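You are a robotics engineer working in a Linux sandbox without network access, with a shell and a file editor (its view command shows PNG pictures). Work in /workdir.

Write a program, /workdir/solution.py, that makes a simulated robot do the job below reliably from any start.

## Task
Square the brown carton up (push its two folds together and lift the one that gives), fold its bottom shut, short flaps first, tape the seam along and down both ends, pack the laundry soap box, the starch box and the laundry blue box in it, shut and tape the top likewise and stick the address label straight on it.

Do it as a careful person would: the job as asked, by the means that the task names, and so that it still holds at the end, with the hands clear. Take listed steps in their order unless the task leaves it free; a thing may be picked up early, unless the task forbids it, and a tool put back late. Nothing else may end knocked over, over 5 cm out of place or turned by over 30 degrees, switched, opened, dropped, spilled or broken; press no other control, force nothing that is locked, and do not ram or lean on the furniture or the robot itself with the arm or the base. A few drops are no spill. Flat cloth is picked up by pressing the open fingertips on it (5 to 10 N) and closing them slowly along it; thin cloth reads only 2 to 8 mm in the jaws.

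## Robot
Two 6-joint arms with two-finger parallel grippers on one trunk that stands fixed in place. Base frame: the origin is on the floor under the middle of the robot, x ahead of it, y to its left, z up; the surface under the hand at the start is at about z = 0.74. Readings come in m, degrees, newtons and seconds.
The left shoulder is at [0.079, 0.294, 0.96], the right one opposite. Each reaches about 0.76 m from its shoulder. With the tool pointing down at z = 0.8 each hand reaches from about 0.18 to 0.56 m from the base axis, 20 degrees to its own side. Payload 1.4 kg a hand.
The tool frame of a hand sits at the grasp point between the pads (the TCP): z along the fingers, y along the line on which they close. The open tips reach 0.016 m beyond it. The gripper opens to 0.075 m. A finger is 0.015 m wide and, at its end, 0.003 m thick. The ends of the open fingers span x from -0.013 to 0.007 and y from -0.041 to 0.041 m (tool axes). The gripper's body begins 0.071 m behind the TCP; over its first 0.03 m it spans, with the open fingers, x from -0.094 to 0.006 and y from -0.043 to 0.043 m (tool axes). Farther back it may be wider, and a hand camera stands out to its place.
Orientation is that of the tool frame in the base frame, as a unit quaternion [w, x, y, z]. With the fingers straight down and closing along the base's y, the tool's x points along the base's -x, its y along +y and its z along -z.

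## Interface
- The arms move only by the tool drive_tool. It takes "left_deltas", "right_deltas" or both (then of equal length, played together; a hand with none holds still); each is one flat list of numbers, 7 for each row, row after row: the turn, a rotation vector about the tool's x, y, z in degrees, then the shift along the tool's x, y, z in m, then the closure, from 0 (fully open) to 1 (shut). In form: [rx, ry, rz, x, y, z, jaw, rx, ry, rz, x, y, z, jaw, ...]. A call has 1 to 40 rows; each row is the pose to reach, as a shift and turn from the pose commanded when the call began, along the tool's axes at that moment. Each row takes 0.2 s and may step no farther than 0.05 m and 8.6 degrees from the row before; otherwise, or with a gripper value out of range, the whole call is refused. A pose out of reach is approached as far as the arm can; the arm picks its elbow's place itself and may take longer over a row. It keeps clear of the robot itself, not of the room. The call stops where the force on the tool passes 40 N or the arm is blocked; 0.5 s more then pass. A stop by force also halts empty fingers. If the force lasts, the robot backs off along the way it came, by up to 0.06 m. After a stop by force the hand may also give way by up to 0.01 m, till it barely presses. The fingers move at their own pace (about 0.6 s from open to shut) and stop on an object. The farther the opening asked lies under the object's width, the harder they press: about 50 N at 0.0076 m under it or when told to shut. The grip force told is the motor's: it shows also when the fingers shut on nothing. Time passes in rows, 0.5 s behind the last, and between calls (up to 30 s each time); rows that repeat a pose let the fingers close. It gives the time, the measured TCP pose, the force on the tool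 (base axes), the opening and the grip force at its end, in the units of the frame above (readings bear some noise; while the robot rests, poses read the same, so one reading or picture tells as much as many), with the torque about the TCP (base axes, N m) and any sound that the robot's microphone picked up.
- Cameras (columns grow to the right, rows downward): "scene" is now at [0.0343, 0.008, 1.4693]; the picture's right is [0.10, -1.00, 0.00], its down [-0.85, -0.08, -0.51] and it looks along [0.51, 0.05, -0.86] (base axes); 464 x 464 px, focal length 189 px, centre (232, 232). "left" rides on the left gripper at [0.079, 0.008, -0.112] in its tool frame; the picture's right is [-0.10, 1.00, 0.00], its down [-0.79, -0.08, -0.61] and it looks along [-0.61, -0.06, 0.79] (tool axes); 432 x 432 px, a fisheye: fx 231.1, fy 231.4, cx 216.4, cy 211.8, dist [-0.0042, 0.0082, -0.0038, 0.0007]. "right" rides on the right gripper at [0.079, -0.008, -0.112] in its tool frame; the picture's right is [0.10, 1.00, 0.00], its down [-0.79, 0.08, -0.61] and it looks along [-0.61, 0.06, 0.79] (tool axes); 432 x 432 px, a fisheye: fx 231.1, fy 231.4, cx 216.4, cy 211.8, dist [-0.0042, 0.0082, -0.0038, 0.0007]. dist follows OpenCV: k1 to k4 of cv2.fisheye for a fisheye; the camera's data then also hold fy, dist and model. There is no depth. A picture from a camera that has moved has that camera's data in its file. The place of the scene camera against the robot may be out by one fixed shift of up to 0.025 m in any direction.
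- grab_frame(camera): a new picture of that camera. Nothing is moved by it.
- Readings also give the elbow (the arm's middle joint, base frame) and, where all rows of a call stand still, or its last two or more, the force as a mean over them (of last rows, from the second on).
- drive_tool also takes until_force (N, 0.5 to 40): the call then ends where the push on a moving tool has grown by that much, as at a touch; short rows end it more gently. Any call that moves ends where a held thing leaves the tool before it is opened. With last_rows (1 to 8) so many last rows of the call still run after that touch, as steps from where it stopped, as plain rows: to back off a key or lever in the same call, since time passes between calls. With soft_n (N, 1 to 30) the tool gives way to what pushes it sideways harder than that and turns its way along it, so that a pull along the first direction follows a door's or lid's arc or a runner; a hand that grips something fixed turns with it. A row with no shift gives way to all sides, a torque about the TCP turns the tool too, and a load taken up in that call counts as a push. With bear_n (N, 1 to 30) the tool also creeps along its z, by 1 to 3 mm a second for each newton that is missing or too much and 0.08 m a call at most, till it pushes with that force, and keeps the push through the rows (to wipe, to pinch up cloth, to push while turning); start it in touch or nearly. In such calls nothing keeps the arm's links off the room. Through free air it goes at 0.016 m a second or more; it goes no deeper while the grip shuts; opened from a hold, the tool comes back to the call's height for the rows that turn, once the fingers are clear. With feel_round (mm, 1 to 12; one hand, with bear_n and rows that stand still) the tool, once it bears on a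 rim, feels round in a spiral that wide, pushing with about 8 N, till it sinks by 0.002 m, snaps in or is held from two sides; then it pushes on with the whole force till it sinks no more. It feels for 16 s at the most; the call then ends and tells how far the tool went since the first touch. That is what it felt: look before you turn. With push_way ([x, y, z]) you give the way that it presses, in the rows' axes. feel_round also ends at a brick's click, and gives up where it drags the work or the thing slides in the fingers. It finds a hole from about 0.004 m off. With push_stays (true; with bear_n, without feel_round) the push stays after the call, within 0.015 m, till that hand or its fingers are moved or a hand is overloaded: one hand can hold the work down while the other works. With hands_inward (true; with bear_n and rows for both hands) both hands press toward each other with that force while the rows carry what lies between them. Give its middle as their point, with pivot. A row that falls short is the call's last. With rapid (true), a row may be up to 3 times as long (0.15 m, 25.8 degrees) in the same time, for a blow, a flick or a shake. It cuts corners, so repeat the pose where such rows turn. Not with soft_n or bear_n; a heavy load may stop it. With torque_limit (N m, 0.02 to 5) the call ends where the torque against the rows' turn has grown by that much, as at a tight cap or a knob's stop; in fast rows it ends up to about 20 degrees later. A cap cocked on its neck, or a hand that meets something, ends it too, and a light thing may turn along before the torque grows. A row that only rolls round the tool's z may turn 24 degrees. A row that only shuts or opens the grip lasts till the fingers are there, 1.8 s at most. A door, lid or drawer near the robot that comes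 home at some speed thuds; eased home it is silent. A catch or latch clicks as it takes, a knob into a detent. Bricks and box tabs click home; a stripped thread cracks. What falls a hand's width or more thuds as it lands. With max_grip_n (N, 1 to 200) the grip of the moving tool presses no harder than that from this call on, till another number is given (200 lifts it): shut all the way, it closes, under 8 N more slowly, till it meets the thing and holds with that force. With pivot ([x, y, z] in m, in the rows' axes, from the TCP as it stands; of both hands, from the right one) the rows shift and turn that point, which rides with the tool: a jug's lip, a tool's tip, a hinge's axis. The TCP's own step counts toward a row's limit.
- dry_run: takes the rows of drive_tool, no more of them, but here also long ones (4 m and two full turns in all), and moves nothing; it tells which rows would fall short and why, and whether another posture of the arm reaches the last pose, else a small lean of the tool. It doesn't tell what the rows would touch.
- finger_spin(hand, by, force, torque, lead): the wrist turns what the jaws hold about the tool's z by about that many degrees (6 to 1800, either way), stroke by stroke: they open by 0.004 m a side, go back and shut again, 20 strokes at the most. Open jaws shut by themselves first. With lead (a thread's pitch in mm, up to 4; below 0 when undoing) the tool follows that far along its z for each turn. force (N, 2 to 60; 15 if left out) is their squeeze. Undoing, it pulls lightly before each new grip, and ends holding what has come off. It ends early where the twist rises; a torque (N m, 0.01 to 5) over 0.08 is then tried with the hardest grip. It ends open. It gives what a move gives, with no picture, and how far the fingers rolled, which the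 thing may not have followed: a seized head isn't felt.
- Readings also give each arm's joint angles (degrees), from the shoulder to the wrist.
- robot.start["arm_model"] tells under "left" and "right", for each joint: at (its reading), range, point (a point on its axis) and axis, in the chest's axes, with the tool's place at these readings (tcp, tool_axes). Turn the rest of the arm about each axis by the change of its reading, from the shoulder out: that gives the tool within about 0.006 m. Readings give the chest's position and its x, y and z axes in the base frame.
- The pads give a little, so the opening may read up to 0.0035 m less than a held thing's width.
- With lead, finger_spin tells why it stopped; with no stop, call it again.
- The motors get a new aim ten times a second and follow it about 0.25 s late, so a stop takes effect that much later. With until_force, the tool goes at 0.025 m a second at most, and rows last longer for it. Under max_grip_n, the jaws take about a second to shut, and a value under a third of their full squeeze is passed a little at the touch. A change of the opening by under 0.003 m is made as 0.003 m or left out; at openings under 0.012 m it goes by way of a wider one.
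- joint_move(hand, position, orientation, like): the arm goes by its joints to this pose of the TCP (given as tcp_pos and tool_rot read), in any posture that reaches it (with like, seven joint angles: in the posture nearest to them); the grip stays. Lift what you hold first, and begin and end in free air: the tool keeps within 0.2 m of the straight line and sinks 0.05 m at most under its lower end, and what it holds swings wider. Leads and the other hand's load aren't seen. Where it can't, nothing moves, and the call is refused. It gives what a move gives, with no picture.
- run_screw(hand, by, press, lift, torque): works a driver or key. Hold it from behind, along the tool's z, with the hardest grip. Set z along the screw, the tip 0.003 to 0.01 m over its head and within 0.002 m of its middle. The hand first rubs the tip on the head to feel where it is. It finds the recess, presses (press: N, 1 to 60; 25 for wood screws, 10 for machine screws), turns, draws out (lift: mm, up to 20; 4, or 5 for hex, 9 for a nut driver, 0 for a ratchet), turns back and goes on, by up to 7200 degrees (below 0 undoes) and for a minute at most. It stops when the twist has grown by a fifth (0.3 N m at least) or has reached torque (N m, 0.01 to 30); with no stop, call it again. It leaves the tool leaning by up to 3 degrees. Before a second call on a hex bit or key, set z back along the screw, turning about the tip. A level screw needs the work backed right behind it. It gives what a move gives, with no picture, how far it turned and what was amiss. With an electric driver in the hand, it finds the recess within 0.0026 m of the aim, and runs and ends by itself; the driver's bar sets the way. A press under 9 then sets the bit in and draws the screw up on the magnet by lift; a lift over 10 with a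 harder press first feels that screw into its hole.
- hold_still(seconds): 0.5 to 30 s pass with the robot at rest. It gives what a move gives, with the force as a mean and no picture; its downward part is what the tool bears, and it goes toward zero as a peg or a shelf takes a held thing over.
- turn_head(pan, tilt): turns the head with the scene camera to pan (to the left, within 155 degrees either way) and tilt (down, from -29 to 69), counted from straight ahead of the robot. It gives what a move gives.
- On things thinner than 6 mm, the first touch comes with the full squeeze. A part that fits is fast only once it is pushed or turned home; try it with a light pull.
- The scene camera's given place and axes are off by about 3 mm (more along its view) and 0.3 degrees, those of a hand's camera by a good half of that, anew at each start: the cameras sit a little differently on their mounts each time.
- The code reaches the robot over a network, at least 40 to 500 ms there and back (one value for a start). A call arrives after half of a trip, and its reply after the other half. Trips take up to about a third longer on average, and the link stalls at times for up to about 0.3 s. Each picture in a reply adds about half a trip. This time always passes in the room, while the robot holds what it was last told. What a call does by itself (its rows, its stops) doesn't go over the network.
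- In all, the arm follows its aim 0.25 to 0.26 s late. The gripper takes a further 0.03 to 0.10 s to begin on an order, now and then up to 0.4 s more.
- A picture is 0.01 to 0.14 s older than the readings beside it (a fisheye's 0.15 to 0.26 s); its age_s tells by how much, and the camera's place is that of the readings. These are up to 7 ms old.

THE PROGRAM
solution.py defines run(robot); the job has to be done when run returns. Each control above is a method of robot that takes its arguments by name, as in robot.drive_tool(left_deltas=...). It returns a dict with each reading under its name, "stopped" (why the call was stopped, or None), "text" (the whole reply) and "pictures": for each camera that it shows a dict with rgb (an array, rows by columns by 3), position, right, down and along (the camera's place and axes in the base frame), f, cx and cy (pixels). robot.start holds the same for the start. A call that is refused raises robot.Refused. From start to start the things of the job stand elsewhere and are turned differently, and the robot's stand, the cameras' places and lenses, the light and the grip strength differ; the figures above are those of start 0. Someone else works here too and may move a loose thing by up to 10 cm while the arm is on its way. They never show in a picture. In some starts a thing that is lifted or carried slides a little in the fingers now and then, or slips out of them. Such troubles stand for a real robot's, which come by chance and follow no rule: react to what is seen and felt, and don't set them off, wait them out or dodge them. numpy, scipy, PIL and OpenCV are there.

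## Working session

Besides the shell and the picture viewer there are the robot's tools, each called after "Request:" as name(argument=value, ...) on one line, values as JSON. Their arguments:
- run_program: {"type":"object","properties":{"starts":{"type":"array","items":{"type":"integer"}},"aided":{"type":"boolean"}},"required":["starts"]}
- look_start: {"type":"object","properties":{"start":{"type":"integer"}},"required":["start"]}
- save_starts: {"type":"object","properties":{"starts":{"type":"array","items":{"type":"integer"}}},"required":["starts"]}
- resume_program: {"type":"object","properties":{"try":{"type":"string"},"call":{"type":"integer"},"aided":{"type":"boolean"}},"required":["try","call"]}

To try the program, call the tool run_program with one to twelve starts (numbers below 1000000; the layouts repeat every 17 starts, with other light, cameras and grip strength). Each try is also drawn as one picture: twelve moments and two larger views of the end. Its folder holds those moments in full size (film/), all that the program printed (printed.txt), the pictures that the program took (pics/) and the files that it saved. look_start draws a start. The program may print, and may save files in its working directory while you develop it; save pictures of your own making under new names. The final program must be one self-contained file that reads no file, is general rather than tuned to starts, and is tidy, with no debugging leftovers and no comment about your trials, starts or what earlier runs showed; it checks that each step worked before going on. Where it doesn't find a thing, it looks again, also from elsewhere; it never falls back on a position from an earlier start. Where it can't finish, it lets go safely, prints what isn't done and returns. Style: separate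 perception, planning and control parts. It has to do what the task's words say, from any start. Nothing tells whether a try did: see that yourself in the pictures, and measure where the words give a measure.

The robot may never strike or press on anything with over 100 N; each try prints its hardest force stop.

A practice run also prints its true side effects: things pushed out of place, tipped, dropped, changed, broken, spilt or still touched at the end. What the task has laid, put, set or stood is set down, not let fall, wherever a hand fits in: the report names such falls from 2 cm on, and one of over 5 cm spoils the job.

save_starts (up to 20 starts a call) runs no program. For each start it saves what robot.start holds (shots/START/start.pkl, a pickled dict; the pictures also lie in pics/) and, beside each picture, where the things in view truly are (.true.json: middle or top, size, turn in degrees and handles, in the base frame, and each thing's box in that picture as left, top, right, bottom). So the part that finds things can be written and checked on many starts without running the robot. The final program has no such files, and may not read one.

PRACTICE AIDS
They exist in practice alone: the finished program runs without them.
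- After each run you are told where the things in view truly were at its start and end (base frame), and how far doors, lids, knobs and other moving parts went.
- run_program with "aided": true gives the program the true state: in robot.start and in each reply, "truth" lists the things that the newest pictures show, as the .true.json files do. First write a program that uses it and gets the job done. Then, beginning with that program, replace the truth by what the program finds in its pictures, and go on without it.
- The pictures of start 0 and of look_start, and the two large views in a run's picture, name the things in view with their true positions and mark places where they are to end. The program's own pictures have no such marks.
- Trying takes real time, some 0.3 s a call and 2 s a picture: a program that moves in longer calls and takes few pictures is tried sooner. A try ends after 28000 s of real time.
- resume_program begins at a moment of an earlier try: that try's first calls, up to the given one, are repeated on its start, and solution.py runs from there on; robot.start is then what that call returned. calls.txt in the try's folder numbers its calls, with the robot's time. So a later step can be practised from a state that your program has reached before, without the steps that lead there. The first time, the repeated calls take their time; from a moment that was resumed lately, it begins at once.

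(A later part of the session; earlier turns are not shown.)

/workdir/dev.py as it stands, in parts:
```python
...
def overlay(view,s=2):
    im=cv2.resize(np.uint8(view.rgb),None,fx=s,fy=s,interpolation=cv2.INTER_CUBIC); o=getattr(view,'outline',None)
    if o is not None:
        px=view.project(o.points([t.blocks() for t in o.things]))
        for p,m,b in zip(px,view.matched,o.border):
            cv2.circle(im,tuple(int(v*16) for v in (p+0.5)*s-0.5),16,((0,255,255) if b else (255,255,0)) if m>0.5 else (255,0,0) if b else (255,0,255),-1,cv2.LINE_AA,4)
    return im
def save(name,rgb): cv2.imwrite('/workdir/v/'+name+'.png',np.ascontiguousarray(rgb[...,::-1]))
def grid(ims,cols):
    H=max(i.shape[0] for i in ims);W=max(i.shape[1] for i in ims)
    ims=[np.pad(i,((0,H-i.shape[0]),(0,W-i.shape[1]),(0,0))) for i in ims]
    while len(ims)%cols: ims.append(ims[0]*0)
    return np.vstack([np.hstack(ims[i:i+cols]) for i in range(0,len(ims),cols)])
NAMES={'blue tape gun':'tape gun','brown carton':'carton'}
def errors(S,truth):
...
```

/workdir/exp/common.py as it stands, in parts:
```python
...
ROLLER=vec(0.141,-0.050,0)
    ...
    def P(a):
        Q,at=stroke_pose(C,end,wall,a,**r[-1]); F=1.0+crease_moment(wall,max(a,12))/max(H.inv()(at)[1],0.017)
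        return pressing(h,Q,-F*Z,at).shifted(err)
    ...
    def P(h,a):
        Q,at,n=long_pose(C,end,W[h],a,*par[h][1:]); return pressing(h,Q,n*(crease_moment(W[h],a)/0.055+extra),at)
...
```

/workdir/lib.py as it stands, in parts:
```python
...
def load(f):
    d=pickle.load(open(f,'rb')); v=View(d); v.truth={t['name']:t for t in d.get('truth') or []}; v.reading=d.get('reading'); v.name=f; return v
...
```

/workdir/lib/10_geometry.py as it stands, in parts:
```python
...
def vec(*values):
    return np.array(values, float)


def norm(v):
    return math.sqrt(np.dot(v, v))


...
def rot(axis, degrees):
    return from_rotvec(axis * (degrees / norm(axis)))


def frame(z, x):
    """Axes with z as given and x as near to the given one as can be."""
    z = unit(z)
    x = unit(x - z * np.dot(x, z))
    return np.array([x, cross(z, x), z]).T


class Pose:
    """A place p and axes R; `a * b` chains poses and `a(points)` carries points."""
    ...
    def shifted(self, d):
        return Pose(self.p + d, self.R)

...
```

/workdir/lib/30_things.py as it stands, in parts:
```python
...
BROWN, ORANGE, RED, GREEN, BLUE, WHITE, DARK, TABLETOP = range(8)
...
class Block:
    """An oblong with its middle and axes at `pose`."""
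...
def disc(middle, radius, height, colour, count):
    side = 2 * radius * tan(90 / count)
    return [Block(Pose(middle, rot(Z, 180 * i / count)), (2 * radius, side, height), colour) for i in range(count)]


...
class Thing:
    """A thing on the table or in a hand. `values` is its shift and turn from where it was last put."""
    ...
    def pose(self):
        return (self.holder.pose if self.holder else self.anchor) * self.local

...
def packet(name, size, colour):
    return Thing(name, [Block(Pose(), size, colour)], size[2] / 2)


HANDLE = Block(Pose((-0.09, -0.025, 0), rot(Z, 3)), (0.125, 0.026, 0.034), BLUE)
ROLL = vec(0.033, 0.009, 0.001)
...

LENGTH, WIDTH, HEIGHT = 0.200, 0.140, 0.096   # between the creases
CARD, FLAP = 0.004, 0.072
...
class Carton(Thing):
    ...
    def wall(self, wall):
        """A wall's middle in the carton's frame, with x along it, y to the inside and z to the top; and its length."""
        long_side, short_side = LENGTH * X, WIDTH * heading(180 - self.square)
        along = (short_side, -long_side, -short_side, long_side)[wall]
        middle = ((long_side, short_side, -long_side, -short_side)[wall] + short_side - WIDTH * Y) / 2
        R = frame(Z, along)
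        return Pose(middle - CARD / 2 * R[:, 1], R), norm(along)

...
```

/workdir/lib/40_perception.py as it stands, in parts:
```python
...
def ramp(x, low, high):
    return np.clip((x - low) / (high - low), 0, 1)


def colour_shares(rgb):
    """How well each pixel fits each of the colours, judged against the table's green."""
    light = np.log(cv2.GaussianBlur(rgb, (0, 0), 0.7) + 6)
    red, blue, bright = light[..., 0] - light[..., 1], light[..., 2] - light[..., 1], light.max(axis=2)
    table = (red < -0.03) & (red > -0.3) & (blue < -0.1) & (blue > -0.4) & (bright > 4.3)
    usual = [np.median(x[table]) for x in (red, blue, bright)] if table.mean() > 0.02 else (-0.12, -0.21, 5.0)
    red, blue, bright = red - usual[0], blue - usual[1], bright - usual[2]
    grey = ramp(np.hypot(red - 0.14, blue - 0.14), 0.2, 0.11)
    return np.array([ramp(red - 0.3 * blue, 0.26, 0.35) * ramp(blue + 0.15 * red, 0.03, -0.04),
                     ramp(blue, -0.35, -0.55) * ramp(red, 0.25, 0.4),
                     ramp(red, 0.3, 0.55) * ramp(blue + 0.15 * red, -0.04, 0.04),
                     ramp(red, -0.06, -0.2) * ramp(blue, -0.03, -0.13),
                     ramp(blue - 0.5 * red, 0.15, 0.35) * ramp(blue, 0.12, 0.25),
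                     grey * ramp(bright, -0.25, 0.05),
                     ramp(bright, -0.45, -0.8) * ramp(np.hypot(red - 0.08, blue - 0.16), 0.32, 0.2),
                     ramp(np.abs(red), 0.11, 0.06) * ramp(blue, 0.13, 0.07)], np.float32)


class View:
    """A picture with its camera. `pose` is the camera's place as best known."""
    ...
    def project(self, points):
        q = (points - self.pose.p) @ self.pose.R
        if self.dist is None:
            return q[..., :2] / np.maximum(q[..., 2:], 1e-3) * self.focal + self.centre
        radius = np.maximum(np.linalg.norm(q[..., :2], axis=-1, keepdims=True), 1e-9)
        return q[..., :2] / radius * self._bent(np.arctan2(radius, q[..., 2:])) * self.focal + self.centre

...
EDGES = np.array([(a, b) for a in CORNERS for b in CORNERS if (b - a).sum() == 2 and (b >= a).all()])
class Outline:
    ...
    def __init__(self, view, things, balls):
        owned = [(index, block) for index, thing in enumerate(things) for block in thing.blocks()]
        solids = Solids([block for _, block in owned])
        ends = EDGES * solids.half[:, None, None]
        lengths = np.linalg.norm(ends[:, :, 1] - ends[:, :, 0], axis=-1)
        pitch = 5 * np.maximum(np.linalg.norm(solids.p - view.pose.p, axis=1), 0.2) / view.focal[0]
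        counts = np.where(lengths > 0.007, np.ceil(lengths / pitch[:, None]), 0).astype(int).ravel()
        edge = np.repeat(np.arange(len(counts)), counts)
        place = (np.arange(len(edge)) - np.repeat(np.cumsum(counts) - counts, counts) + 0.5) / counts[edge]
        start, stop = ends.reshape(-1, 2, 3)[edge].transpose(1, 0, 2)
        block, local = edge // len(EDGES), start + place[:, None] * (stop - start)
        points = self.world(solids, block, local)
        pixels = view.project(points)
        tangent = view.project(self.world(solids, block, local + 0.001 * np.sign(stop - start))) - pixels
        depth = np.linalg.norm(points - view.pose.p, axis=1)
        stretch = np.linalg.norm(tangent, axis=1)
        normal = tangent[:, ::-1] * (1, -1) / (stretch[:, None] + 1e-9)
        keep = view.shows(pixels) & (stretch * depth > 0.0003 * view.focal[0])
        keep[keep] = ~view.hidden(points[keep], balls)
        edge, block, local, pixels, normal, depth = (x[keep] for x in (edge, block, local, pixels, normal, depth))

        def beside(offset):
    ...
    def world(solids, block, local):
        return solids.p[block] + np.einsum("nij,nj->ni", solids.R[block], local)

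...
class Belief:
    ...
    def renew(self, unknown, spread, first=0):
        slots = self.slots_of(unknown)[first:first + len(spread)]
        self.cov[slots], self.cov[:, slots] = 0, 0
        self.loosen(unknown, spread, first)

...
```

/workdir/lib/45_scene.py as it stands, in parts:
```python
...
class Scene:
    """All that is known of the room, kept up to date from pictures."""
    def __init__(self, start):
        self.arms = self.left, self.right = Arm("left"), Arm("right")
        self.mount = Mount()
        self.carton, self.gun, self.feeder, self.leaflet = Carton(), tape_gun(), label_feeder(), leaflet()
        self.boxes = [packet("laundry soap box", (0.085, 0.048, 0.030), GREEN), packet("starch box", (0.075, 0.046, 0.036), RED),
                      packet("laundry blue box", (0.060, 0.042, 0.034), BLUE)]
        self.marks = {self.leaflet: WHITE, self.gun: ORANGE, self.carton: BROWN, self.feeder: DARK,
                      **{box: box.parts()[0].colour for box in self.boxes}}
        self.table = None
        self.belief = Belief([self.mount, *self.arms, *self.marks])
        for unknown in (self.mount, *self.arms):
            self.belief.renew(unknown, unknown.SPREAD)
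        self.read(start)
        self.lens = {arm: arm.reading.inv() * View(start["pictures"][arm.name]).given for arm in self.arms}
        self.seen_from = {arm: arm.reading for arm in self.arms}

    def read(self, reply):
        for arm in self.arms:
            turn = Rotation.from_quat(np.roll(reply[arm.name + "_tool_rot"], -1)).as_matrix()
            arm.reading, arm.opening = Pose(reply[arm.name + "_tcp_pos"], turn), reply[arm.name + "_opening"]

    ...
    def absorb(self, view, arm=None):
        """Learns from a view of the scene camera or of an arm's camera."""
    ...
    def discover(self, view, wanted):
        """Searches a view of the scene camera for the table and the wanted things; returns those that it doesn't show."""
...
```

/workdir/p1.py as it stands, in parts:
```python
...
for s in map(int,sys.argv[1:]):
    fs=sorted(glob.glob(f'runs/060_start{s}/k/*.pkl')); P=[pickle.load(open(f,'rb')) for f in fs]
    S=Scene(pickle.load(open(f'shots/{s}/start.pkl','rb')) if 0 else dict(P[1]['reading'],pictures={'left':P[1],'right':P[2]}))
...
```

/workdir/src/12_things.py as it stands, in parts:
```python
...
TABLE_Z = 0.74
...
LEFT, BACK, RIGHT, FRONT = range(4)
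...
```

View /workdir/v/a.png

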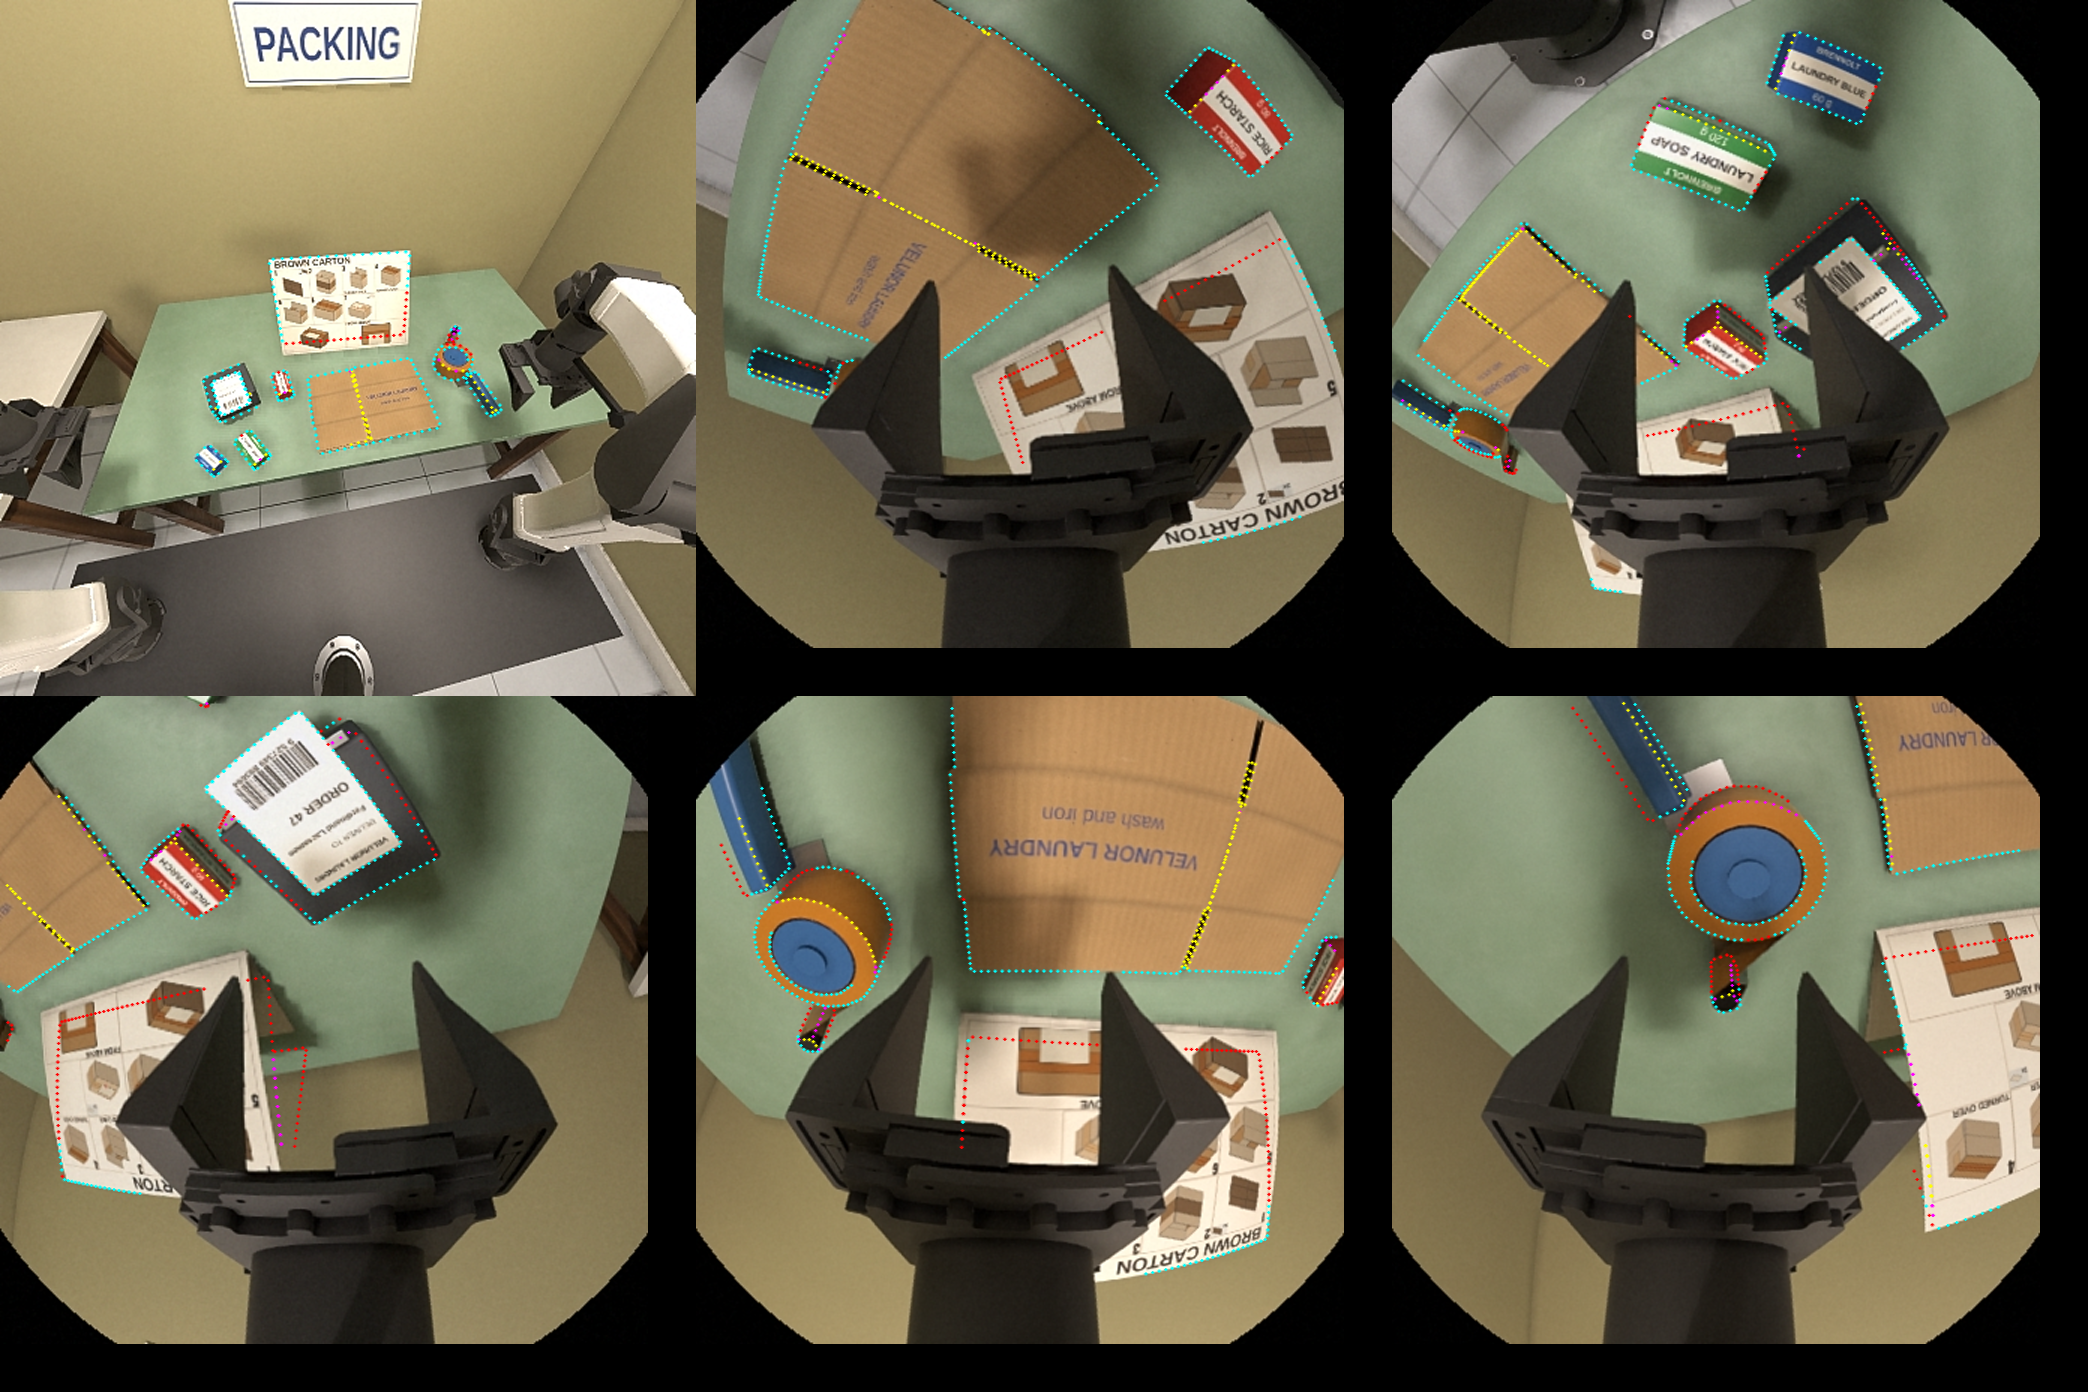

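```bash
cd /workdir; cat > p2.py <<'E'
from dev import *
class Shaped(Thing):
    def __init__(s,base,f,v): s.f=f; Thing.__init__(s,base.name,None,base.height,base.symmetry); s.values=np.r_[np.zeros(6),v]
    def parts(s): return s.f(s.values[6:])
def leaf(v):
    a,b=vec(0,v[0],v[1]),vec(0,v[2],v[3]); return [Block(Pose((a+b)/2,frame(b-a,X)),(v[4],0.001,norm(b-a)),WHITE)]
def gun(v): return [Block(Pose((v[0],v[1],v[2]),rot(Z,v[3])),v[4:7],BLUE),*disc(v[7:10],v[10],v[11],ORANGE,8),*disc(v[7:10],v[12],v[11]+0.001,BLUE,6),Block(Pose(ROLLER),(0.02,0.02,0.054))]
def feed(v): return [Block(Pose((0,v[0],v[1]/2-0.0375)),(v[2],v[3],v[1])),Block(Pose((0,v[4],v[5])),(0.076,0.114,0.0005),WHITE)]
V={'l':vec(-0.0965,-0.1325,0.045,0.1325,0.42),'g':vec(-0.092,-0.018,0,0,0.12,0.02,0.034,0.033,0.009,0.001,0.053,0.048,0.038),'f':vec(0,0.072,0.12,0.11,-0.026,0.0378)}
SP={'l':np.full(5,0.004),'g':np.r_[[0.003]*3,2,[0.003]*9],'f':np.full(6,0.003)}
g0,f0,l0=tape_gun,label_feeder,leaflet
tape_gun=lambda:Shaped(g0(),gun,V['g']); label_feeder=lambda:Shaped(f0(),feed,V['f']); leaflet=lambda:Shaped(l0(),leaf,V['l'])
for it in range(2):
  R={k:[] for k in V}
  for s in (0,2,3,4,5,7,8,9,10):
    fs=sorted(glob.glob(f'runs/060_start{s}/k/*.pkl')); P=[pickle.load(open(f,'rb')) for f in fs]
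    S=Scene(dict(P[1]['reading'],pictures={'left':P[1],'right':P[2]}))
    truth={NAMES.get(t['name'],t['name']):t for p in P for t in p['truth']}
    S.read(P[0]['reading']); S.discover(View(P[0]),list(S.marks))
    S.belief.cov[:]=0
    for u in (S.mount,*S.arms): S.belief.renew(u,u.SPREAD)
    for th in S.marks:
        t=truth[th.name]
        if th is S.carton: S.put(th,th.pose.shifted((t['centre']-(th.pose*th.wall(FRONT)[0]).p)*[1,1,0]),0.001)
        else: S.put(th,Pose((*t['centre'][:2],TABLE_Z+th.height),rot(Z,t['yaw'])),0.0006)
    T={'l':S.leaflet,'g':S.gun,'f':S.feeder}
    for i,(f,p) in enumerate(zip(fs,P)):
        if i==1:
            for k in T: S.belief.renew(T[k],SP[k],6)
        S.read(p['reading']); S.absorb(View(p),{'left':S.left,'right':S.right}.get(f[:-4].split('_')[-1]))
    for k in T: R[k].append(T[k].values[6:])
  for k in V: V[k]=np.median(R[k],0); print(k,(V[k]*1000).round(1),(np.std(R[k],0)*1000).round(1))
E
python3 p2.py
```

```text
Traceback (most recent call last):
  File "/workdir/p2.py", line 29, in <module>
    for k in T: S.belief.renew(T[k],SP[k],6)
                ~~~~~~~~~~~~~~^^^^^^^^^^^^^^
  File "/workdir/lib/40_perception.py", line 212, in renew
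    self.loosen(unknown, spread, first)
    ~~~~~~~~~~~^^^^^^^^^^^^^^^^^^^^^^^^
  File "/workdir/lib/40_perception.py", line 207, in loosen
    self.cov[slots, slots] += np.square(spread)
ValueError: operands could not be broadcast together with shapes (0,) (5,) (0,) 
```

```bash
cd /workdir; sed -i 's/^tape_gun=lambda/import dev; dev.tape_gun=lambda/; s/; label_feeder=lambda/; dev.label_feeder=lambda/; s/; leaflet=lambda/; dev.leaflet=lambda/' p2.py; python3 p2.py
```

```text
l [ -97.7 -128.1   50.6  132.8  420. ] [0.5 0.7 0.6 0.5 0. ]
g [ -90.8  -17.3    1.5 1100.9  120.    20.    34.    34.5    9.1    0.7   53.    48.    38. ] [  0.9   0.5   1.1 680.2   0.    0.    0.    0.6   0.6   0.5   0.    0.    0. ]
f [  3.9  72.9 120.  110.  -26.7  38.1] [0.3 0.4 0.  0.  0.4 0.3]
l [ -96.9 -127.    51.6  133.6  420. ] [0.5 0.5 0.5 0.2 0. ]
g [ -90.2  -17.     1.8 1253.5  120.    20.    34.    35.3    9.3    0.5   53.    48.    38. ] [  1.4   0.6   1.1 608.4   0.    0.    0.    0.6   0.5   0.6   0.    0.    0. ]
f [  4.6  73.7 120.  110.  -26.2  38.5] [0.3 0.5 0.  0.  0.3 0.4]
```

```bash
cd /workdir; python3 - <<'E'
import re
s=open('lib/40_perception.py').read()
s=s.replace("""        ends = EDGES * solids.half[:, None, None]
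        lengths = np.linalg.norm(ends[:, :, 1] - ends[:, :, 0], axis=-1)
""","""        lengths = solids.half @ (EDGES[:, 1] - EDGES[:, 0]).T
""").replace("start, stop = ends.reshape(-1, 2, 3)[edge].transpose(1, 0, 2)","start, stop = EDGES[edge % len(EDGES)].transpose(1, 0, 2)")
s=s.replace("local + 0.001 * np.sign(stop - start))","local + 0.001 * (stop - start) / lengths.ravel()[edge, None])").replace('solids.R[block], local)','solids.R[block], local * solids.half[block])')
open('lib/40_perception.py','w').write(s)
E
sed -i 's/range(2)/range(3)/' p2.py; python3 p2.py | tail -6
```

```text
l [ -96.6 -127.9   54.2  133.4  421.9] [0.5 0.6 0.4 0.3 0.4]
g [-88.4 -17.9   0.9 441.3 128.3  19.1  30.   35.7   8.7   0.2  53.2  49.8  36.4] [  0.4   0.6   1.  178.3   0.6   0.8   0.8   0.5   0.6   0.8   0.1   1.    0.2]
f [  4.   72.8 118.3 107.4 -26.4  37.8] [0.4 0.3 0.4 0.4 0.4 0.3]
l [ -96.  -127.6   55.1  133.6  422. ] [0.4 0.6 0.5 0.3 0.4]
g [-87.8 -18.3   0.8 416.1 129.1  19.2  30.   36.1   8.7   0.2  53.2  49.8  36.4] [  0.3   0.6   1.  193.9   0.5   0.8   0.9   0.4   0.6   0.7   0.1   1.    0.1]
f [  4.2  72.9 118.2 107.4 -26.2  37.9] [0.4 0.3 0.4 0.4 0.4 0.3]
```

```bash
cd /workdir; python3 - <<'E'
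s=open('lib/30_things.py').read()
a=s.index('HANDLE = '); b=s.index('LENGTH, WIDTH, HEIGHT =')
s=s[:a]+'''HANDLE = Block(Pose((-0.0885, -0.018, 0)), (0.129, 0.0195, 0.03), BLUE)
ROLL = vec(0.036, 0.009, 0.0)
ROLLER = vec(0.141, -0.050, 0.0)
LABEL = Block(Pose((0, -0.026, 0.0378)), (0.076, 0.114, 0.0005), WHITE)


def tape_gun():
    nose = Block(Pose(ROLLER), (0.02, 0.02, 0.052))
    return Thing("tape gun", [HANDLE, nose, *disc(ROLL, 0.0532, 0.05, ORANGE, 8), *disc(ROLL, 0.0364, 0.051, BLUE, 6)], 0.029, 360)


def label_feeder():
    return Thing("label feeder", [Block(Pose((0, 0.004, -0.001)), (0.118, 0.107, 0.073)), LABEL], 0.0375, 360)


def leaflet():
    return Thing("leaflet", [Block(Pose(R=rot(X, -30)), (0.422, 0.001, 0.302), WHITE)], 0.135, 360)


'''+s[b:]
open('lib/30_things.py','w').write(s)
E
grep -h "o=0.0[12]" runs/046_start0/log.txt | tail -2; python3 p1.py 0 1 2 3 4 5 6 7 8 9 10 11
```

```text
     L p=[0.3942, -0.1509, 0.9183] F=[-0.1, -0.6, 25.9] o=0.0294
     R p=[0.4355, -0.4782, 0.9077] F=[0.3, 0.1, -5.9] o=0.0217
0 missing [] [ 0.633 -0.141] [1.405 0.733] 90 0.9
    cart[-3  7  0  0] soap[-4  7  0  0] star[-2  7  0  0] blue[-4  7  0  2] tape[-1  7  0  0] labe[-3  8  1  0] leaf[-22   9   2   0]
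    cart[-2  5  0  0] soap[-4  5  0  0] star[-2  6  0  0] blue[-4  6  0  1] tape[0 5 0 0] labe[-4  7  1  0] leaf[-22   8   2   0]
1 missing ['laundry soap box'] [ 0.647 -0.154] [1.397 0.719] 90 0.8
    star[14  0  0  1] blue[13 -2  0  0] tape[16 -2  0  0]
    star[12  0  0  1] blue[11 -1  0  1] tape[14 -3  0  0]
2 missing ['tape gun', 'laundry soap box'] [ 0.689 -0.341] [1.372 0.713] 90 0.7
    cart[9 4 0 0] star[8 4 0 2] blue[ -65 -711    0  -48] labe[10  4  1 -1] leaf[-12   0   2  -1]
    cart[7 2 0 0] star[6 3 0 0] blue[ -64 -713    0  -47] labe[7 3 1 0] leaf[-12  -1   2   0]
3 missing ['laundry soap box'] [ 0.598 -0.204] [0.719 1.401] 0 0.6
    cart[17 -5  0  1] star[17 -5  0 -2] blue[17 -4  0  0] tape[20 -6  0  0] labe[17 -5  1  0] leaf[-3 -3  2  0]
    cart[13 -4  0  0] star[14 -2  0 -2] blue[14 -2  0 -1] tape[15 -4  0  0] labe[14 -3  1  0] leaf[-6 -3  2  0]
4 missing ['laundry soap box'] [ 0.624 -0.189] [1.403 0.741] 90 0.9
    cart[-2 10  0  1] star[-4 11  0  3] blue[-2  9  0  0] tape[ 0 10  0  0] leaf[-21  10   2   0] labe[-3 11  1  1]
    cart[ 1  5 -1  1] star[0 6 0 2] blue[0 5 0 0] tape[2 6 0 0] leaf[-19   6   2   0] labe[0 8 1 0]
5 missing ['laundry soap box'] [ 0.626 -0.211] [0.716 1.392] 0 0.9
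    cart[ -8 -10   0   0] star[-6 -8  0  2] blue[-10  -8   0   4] tape[-5 -9  0  0] labe[-8 -6  1  0] leaf[-27  -3   2   0]
    cart[-8 -6  0  0] star[-6 -4  0  0] blue[-8 -5  0  1] tape[-6 -6  0  0] labe[-8 -4  1  0] leaf[-28  -1   2   0]
6 missing ['laundry soap box'] [ 0.596 -0.23 ] [1.377 0.711] 90 0.9
    star[12 13  0 -1] blue[12 12  0 -2] tape[15 12  0  0]
    star[9 9 0 2] blue[ 8  9  0 -1] tape[13  5  0  0]
7 missing ['label feeder', 'laundry soap box'] [ 0.599 -0.207] [0.719 1.392] 0 0.9
    cart[ 16 -12   0   0] star[ 15 -12   0   0] blue[ 15 -12   0   2] tape[ 18 -13   0   0] leaf[ -3 -10   2  -1]
    cart[13 -7  0  0] star[13 -6  0  1] blue[13 -5  0  2] tape[14 -7  0  0] leaf[-6 -5  2 -1]
8 missing ['laundry soap box'] [ 0.643 -0.213] [1.41  0.732] 90 0.7
    cart[  7 -14   0   0] star[  8 -14   0   0] blue[ 10 -11   0   6] tape[  9 -14   0   0] labe[  8 -14   1   0] leaf[-11 -18   2   0]
    cart[ 6 -8 -1  0] star[ 8 -7  0  0] blue[ 9 -5  0  0] tape[ 5 -9  0 -1] labe[ 8 -9  1  0] leaf[-15 -13   2   0]
9 missing ['label feeder', 'laundry soap box'] [ 0.524 -0.095] [1.398 0.717] 90 1.1
    cart[-12   3   0   1] star[-12   6   0   0] blue[-11   5   0   3] tape[-10   3   0   0] leaf[-31   5   2   0]
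    cart[-12   2   0   1] star[-13   4   0   1] blue[-11   3   0   1] tape[-10   2   0   0] leaf[-31   4   2   0]
10 missing ['label feeder', 'laundry soap box'] [ 0.518 -0.104] [0.705 1.387] 0 0.9
    cart[-16  -8   0   1] star[-16  -7   0   1] blue[-15  -3   0 -15] tape[-13  -8   0   0] leaf[-35  -7   2   0]
    cart[-13  -3   0   0] star[-12  -2   0   0] blue[-13  -1   0  -2] tape[-11  -4   0   0] leaf[-33  -4   3   0]
11 missing ['laundry soap box'] [ 0.694 -0.182] [0.725 1.399] 0 0.8
    star[11 16  0  0] blue[12 16  0 -2] tape[16 13  0  0]
    star[ 9 10  0 -1] blue[ 9 10  0 -1] tape[13  7  0  0]
```

```bash
cd /workdir; cat > /tmp/t.py <<'E'
import sys; sys.path.insert(0,'/workdir')
from dev import *
ims=[]
for s in (1,3,7,8,9,10):
    p=pickle.load(open(sorted(glob.glob(f'runs/060_start{s}/k/*.pkl'))[0],'rb')); v=View(p); T={t['name']:t for t in p['truth']}
    c=v.project(vec(*T['laundry soap box']['centre'])*0.5+0.5*vec(*T['starch box']['centre'])+0.08*X).astype(int); w=np.s_[c[1]-60:c[1]+60,max(0,c[0]-60):c[0]+60]
    pal=np.array([(200,140,80),(255,120,0),(255,0,0),(0,255,0),(0,0,255),(255,255,255),(160,0,160),(0,70,70)])
    m=np.einsum('chw,ck->hwk',v.shares,pal).clip(0,255)
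    ims.append(cv2.resize(np.uint8(np.vstack([v.rgb[w],m[w]])),None,fx=2.5,fy=2.5,interpolation=cv2.INTER_NEAREST))
save('a',grid(ims,6))
E
python3 /tmp/t.py
```

```text
(no output)
```

View /workdir/v/a.png

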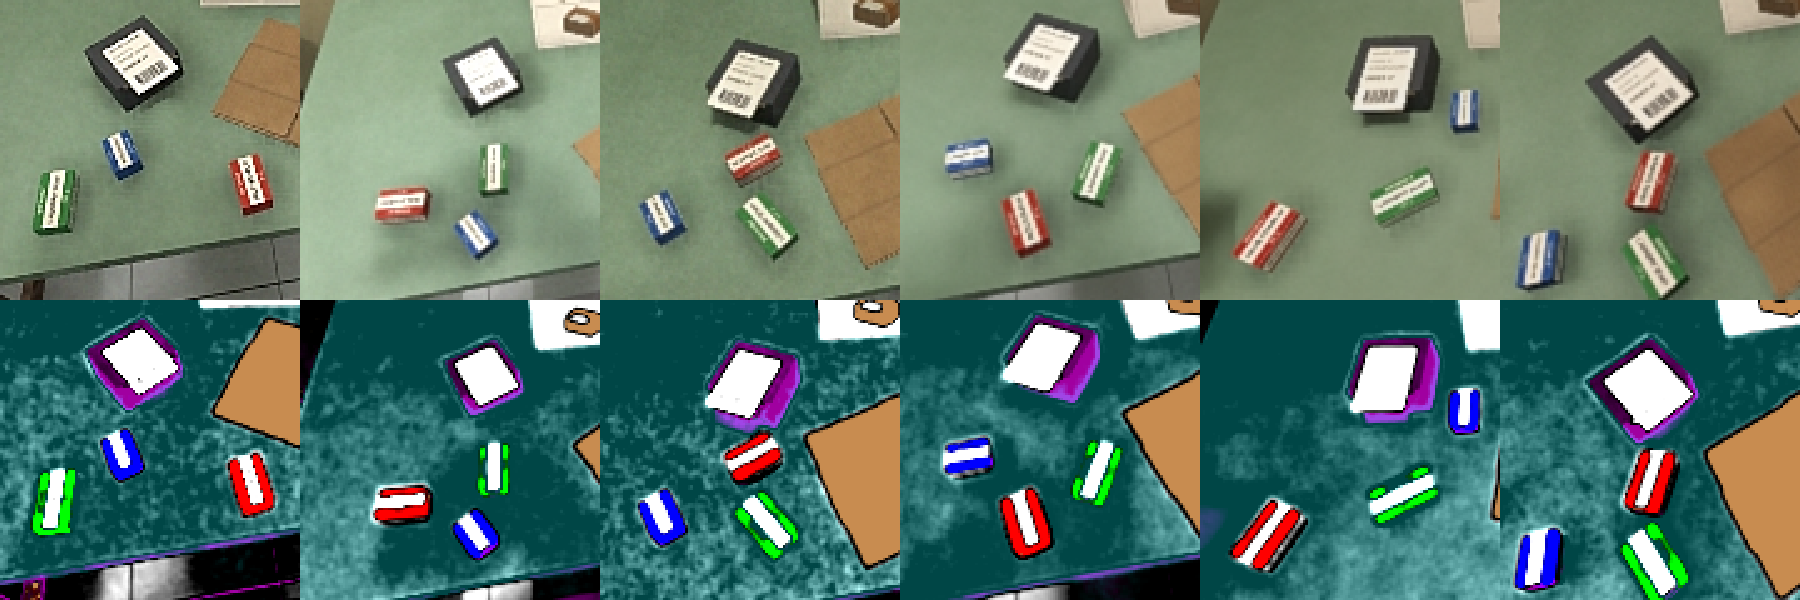

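```bash
cd /workdir; python3 - <<'E'
s=open('lib/30_things.py').read()
s=s.replace("""    return Thing(name, [Block(Pose(), size, colour)], size[2] / 2)""","""    band = Block(Pose(size[2] / 2 * Z), (0.97 * size[0], 0.36 * size[1], 0.0002), WHITE)
    return Thing(name, [Block(Pose(), size, colour), band], size[2] / 2)""")
open('lib/30_things.py','w').write(s)
s=open('lib/40_perception.py').read()
s=s.replace("grey = ramp(np.hypot(red - 0.14, blue - 0.14), 0.2, 0.11)","grey = ramp(np.hypot(red - 0.15, blue - 0.13), 0.17, 0.1)")
s=s.replace("ramp(red, -0.06, -0.2) * ramp(blue, -0.03, -0.13)","ramp(red, -0.02, -0.12) * ramp(blue, -0.02, -0.09)")
s=s.replace("grey * ramp(bright, -0.25, 0.05),","np.maximum(grey * ramp(bright, -0.25, 0.0), ramp(bright, 0.15, 0.3) * ramp(red + blue, 0.03, 0.1) * ramp(red, 0.35, 0.25)),")
s=s.replace("ramp(bright, -0.45, -0.8) * ramp(np.hypot(red - 0.08, blue - 0.16), 0.32, 0.2)","ramp(bright, -0.25, -0.55) * ramp(np.hypot(red - 0.1, blue - 0.2), 0.26, 0.18)")
s=s.replace("ramp(np.abs(red), 0.11, 0.06) * ramp(blue, 0.13, 0.07)]","ramp(np.abs(red), 0.09, 0.05) * ramp(np.abs(blue), 0.11, 0.06) * ramp(np.abs(bright + 0.1), 0.55, 0.35)]")
open('lib/40_perception.py','w').write(s)
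s=open('lib/45_scene.py').read()
s=s.replace("self.feeder: DARK","self.feeder: WHITE")
open('lib/45_scene.py','w').write(s)
E
cat > p1.py <<'E'
from dev import *
ims=[]
def rel(S,truth):
    E=errors(S,truth); E.pop('leaflet',0); m=np.median(list(E.values()),0)*[1,1,0,0]
    return ' '.join(f'{k.split()[-2:][0][:4]}{(v-m)[[0,1,3]].round().astype(int)}' for k,v in E.items())
for s in map(int,sys.argv[1:]):
    fs=sorted(glob.glob(f'runs/060_start{s}/k/*.pkl')); P=[pickle.load(open(f,'rb')) for f in fs]
    S=Scene(dict(P[1]['reading'],pictures={'left':P[1],'right':P[2]}))
    truth={t['name']:t for p in P for t in p['truth']}.values(); sup=[]
    for f,p in zip(fs,P):
        t=time.time(); S.read(p['reading']); v=View(p); cam=f[:-4].split('_')[-1]
        if p is P[0]: print(s,'missing',[t.name for t in S.discover(v,list(S.marks))],rel(S,truth))
        else:
            r=S.absorb(v,{'left':S.left,'right':S.right}.get(cam)); sup+=[(round(q,2),k.name[-8:],f[-12:-4]) for k,(n,q) in r.items() if n>25]
        if len(sys.argv)<3: ims.append(overlay(v,1.5))
    print('      ',rel(S,truth),sorted(sup)[:2])
if ims: save('a',grid([ims[i] for i in (0,4,5,7)],2))
E
python3 p1.py 0 1 2 3 4 5 6 7 8 9 10 11
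```

```text
0 missing [] cart[1 0 0] soap[-1  0  0] star[0 0 1] blue[ 0 -1  0] tape[3 0 0] labe[0 0 0]
       cart[1 0 0] soap[-1  0  0] star[1 1 1] blue[-1  0  1] tape[4 0 0] labe[-1  1  0] [(0.66, 'blue box', '005_left'), (0.67, 'tape gun', '010_left')]
1 missing [] soap[0 0 0] star[0 0 0] blue[-1  0  0] tape[ 3 -1  0]
       soap[ 0  0 -1] star[0 0 0] blue[-1  0  0] tape[ 3 -1  0] [(0.74, 'arch box', '005_left'), (0.74, 'blue box', '06_right')]
2 missing ['tape gun'] cart[0 0 0] soap[1 1 1] star[-1  0  1] blue[ 0 -3 -2] labe[ 0 -1 -1]
       cart[-1 -1  0] soap[0 1 0] star[-1  0  0] blue[ 0 -1 -1] labe[0 0 0] [(0.56, 'leaflet', '06_right'), (0.59, 'soap box', '06_right')]
3 missing [] cart[1 0 1] soap[0 0 0] star[ 0 -1 -3] blue[0 1 0] tape[5 0 0] labe[-1  0  0]
       cart[ 0 -1  1] soap[ 0  0 -1] star[ 1  1 -1] blue[ 0  1 -1] tape[2 0 0] labe[0 0 0] [(0.54, 'tape gun', '008_left'), (0.54, 'tape gun', '010_left')]
4 missing [] cart[1 0 1] soap[-2 -1  1] star[1 1 2] blue[-1 -1 -1] tape[3 0 0] labe[-1  1  1]
       cart[ 1 -1  1] soap[-2  0  0] star[0 0 1] blue[ 0 -1  0] tape[3 0 0] labe[-1  2  1] [(0.5, 'leaflet', '06_right'), (0.7, 'tape gun', '18_right')]
5 missing [] cart[ 0 -2  0] soap[-1  0 -3] star[1 0 2] blue[-2  0  1] tape[ 4 -1  0] labe[0 2 0]
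       cart[ 0 -2  0] soap[ 0  0 -2] star[1 0 1] blue[-1  0  1] tape[ 2 -2  0] labe[0 1 0] [(0.34, 'tape gun', '16_right'), (0.57, 'leaflet', '010_left')]
6 missing [] soap[0 0 0] star[-1  0  1] blue[ 0  0 -1] tape[4 0 0]
       soap[0 0 0] star[0 0 2] blue[ 0  0 -1] tape[ 5 -2  0] [(0.7, 'blue box', '005_left'), (0.8, 'soap box', '06_right')]
7 missing [] cart[1 0 0] soap[-1  0  0] star[0 0 0] blue[-2  1  1] tape[3 0 0] labe[0 2 0]
       cart[ 0 -1  0] soap[-1 -1  0] star[0 0 1] blue[-1  1  2] tape[2 0 0] labe[0 1 0] [(0.63, 'arch box', '010_left'), (0.66, 'tape gun', '16_right')]
8 missing [] cart[0 0 0] soap[0 0 0] star[0 0 2] blue[-1  0  2] tape[2 0 0] labe[0 0 1]
       cart[-1 -1  0] soap[ 0  1 -1] star[1 1 1] blue[0 1 1] tape[-1 -1 -1] labe[ 0 -1  0] [(0.59, 'leaflet', '06_right'), (0.61, 'tape gun', '008_left')]
9 missing [] cart[2 0 1] soap[-1  0  2] star[-2 -2 -1] blue[1 1 3] tape[4 0 0] labe[-1  1  0]
       cart[1 0 1] soap[-1  0  1] star[-2  0  1] blue[0 0 2] tape[3 0 0] labe[0 1 1] [(0.21, 'arch box', '13_scene'), (0.45, 'tape gun', '010_left')]
10 missing [] cart[1 0 1] soap[0 0 0] star[0 1 7] blue[-1  0 -3] tape[ 5 -1  0] labe[0 0 0]
       cart[ 0 -1  0] soap[-1  0  0] star[0 1 1] blue[-1  0 -1] tape[ 3 -2  0] labe[0 1 0] [(0.34, 'tape gun', '16_right'), (0.54, 'leaflet', '010_left')]
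11 missing [] soap[-1  0  0] star[0 1 1] blue[ 0  0 -4] tape[ 7 -2  0]
       soap[0 0 0] star[0 1 0] blue[ 0  0 -1] tape[ 5 -1  0] [(0.69, 'arch box', '06_right'), (0.76, 'soap box', '06_right')]
```

```bash
cd /workdir; sed -i 's/^HANDLE = .*/HANDLE = Block(Pose((-0.0865, -0.018, 0)), (0.131, 0.02, 0.03), BLUE)/; s/^ROLL = .*/ROLL = vec(0.0385, 0.009, 0.0)/' lib/30_things.py; for r in 024 034 039 043 045 046; do echo "== $r"; ls runs/${r}_start0 | tr '\n' ' ' | cut -c1-100; echo; f=$(ls runs/${r}_start0/*.py 2>/dev/null | head -1); [ -n "$f" ] && awk '/^def main/{p=1} p' $f; done
```

```text
== 024
calls.txt film film.png k log.txt pics printed.txt s solution.py 

def main(S,A,K):
    cal0(A); C=see(S,A,K); head=0
    m,P,par,D=plan_turn(C,standing((0.44,-0.2),head,BOTTOM),BOTTOM,BACK,'right'); S.say(m,par)
    take_flap(S,A,'right',C,BOTTOM,BACK,P[0]); see(S,A,K,'pinched')
    A.move('right',*P[1:6],speed=0.1,spin=30); see(S,A,K,'mid')
    A.move('right',*P[6:-1],speed=0.1,spin=30); see(S,A,K,'up')
    A.move('right',P[-1],speed=0.05); see(S,A,K,'down')
    A.grip('right',jaw_for(0.04)); A.move('right',A.goal('right')*Pose(-0.06*Z)); C=see(S,A,K,'free')
    left=max(LONG_WALLS,key=lambda w:C.wall(w)[0].p[1])
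    L=max((pinch(C,BOTTOM,left,-30,cam,sk) for cam in (1,-1) for sk in (-40,-30,-20,0,20,30,40)),key=lambda p:reach_margin('left',p,p*Pose(-0.06*Z)))
    take_flap(S,A,'left',C,BOTTOM,left,L); C=see(S,A,K,'held')
    near,far=sorted(SHORT_WALLS,key=lambda w:C.wall(w)[0].p[0])
    R=rot(Z,head)@rot(Y,-25)@DOWN
    A.travel('right',fold_pose(C,BOTTOM,near,0,R,off=0.025),room(S)+C.blocks(),SHUT); A.rest('right')
    for angs in ((0,15),(30,),(45,),(60,),(75,),(90,)):
        A.move('right',*[fold_pose(C,BOTTOM,near,a,R) for a in angs],speed=0.05); S.say(angs,S.angles())
    see(S,A,K)
== 034
calls.txt film film.png k log.txt pics printed.txt s solution.py 

def main(S,A,K):
    cal0(A); C=see(S,A,K)
    G=A.goal('right'); P=G.turned(rot(Z,-55),C.pose.p).shifted(vec(0.0,0.02,0)); S.say(reach_margin('right',P))
    A.move('right',P,speed=0.05,spin=20)
    A.shift('right',-0.03*Z,until_force=4); C=see(S,A,K,'landed')
    for i in range(2):
        A.shift('right',C.pose.R[:,0]*WIDTH*np.cos(np.radians(C.square)),speed=0.04); C=see(S,A,K,'dragged')
    A.grip('right',jaw_for(0.03)); A.move('right',A.goal('right')*Pose(-0.06*Z)); A.travel('left',Pose((0.25,0.4,1.0),DOWN),room(S)); see(S,A,K)
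    for w in (RIGHT,LEFT):
        C=stroke(S,A,K,BOTTOM,w,103,('right',))
        if C.flaps[BOTTOM,w]<50: return
        overbend(S,A,K,BOTTOM,w,('right',))
== 039
calls.txt film film.png k log.txt pics printed.txt s solution.py 

def main(S,A,K):
    cal0(A); S.end='b'; C=see(S,A,K)
    stroke(S,A,K,BOTTOM,LEFT,hands=('right',))
    stroke(S,A,K,BOTTOM,RIGHT,hands=('right',))
== 043
calls.txt film film.png k log.txt pics printed.txt s solution.py 

def main(S,A,K):
    cal0(A); S.end='b'; C=see(S,A,K)
    A.travel('right',Pose((0.3,-0.45,0.95),DOWN),room(S)+C.blocks(),OPEN)
    C=fold_by_end(S,A,K,BOTTOM,BACK)
    A.travel('left',Pose((0.25,0.3,1.0),DOWN),room(S)+C.blocks(),OPEN)
    take_gun(S,A,K)
    c=vec(0.42,0.0,1.05)
    A.travel('right',gun_pose(c,45,heading(225)),room(S,['blue tape gun'])+C.blocks(),load=GUN_BALLS); A.wait(1); gunsay(S,A)
    for az,el in ((135,10),(90,0),(60,20),(160,-20)):
        try: gun_view(S,A,c+0.02*Z,az,el)
        except Exception as e: S.say(repr(e))
== 045
calls.txt film film.png k log.txt pics printed.txt s solution.py 

def main(S,A,K):
    cal0(A); S.end='b'; C=see(S,A,K)
    C=fold_by_end(S,A,K,BOTTOM,FRONT)
    goal=placed(C,C.pose.turned(rot(Z,40)).shifted(vec(0.0,0.04,0)))
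    C=fold_by_end(S,A,K,BOTTOM,BACK,goal=goal)
    hold_seam(S,A,K,BOTTOM)
== 046
calls.txt film film.png k log.txt pics printed.txt s solution.py 

def main(S,A,K):
    cal0(A); S.end='b'; C=see(S,A,K); h='right'
    S.truth.setdefault('blue tape gun',dict(centre=[0.489,-0.453,0.769],yaw=5,size=[0.307,0.125,0.058]))
    take_gun(S,A,K); F=seam(C,BOTTOM); t=-F.R[:,0]
    Q=lambda x,z,L: gun_pose(F(vec(x,0,z)),L,t)
    P=lambda x,z,L,fx,fz: pressing(h,Q(x,z,L),F.R@vec(fx,0,fz),F(vec(x,0,z)))
    S.say([int(reach_margin(h,Q(*s))) for s in ((0.135,0.04,10),(0.135,-0.04,6),(0.11,0.012,10),(0.03,0.012,20))])
    A.travel(h,Q(0.135,0.04,12),room(S,['blue tape gun'])+C.blocks(),load=GUN_BALLS); A.move(h,Q(0.135,-0.04,6),speed=0.06); settle(A,h,Q(0.135,-0.04,6))
    off=K['off']=A.goal(h).p-Q(0.135,-0.04,6).p
    def rep(tag): A.look('scene'); S.say(tag,F.inv()(roller(A)).round(3),'gun err',gun_true(S,A),A.force(h),brief(S))
    rep('before')
    for s in ((0.116,-0.04,6,-4,0),(0.116,-0.012,6,-4,0),(0.113,0.008,8,-3,-3),(0.10,0.012,10,0,-10),(0.07,0.012,15,0,-12),(0.04,0.012,20,0,-12)):
        A.move(h,P(*s).shifted(off),speed=0.03); rep(s)
    A.look('left')
```

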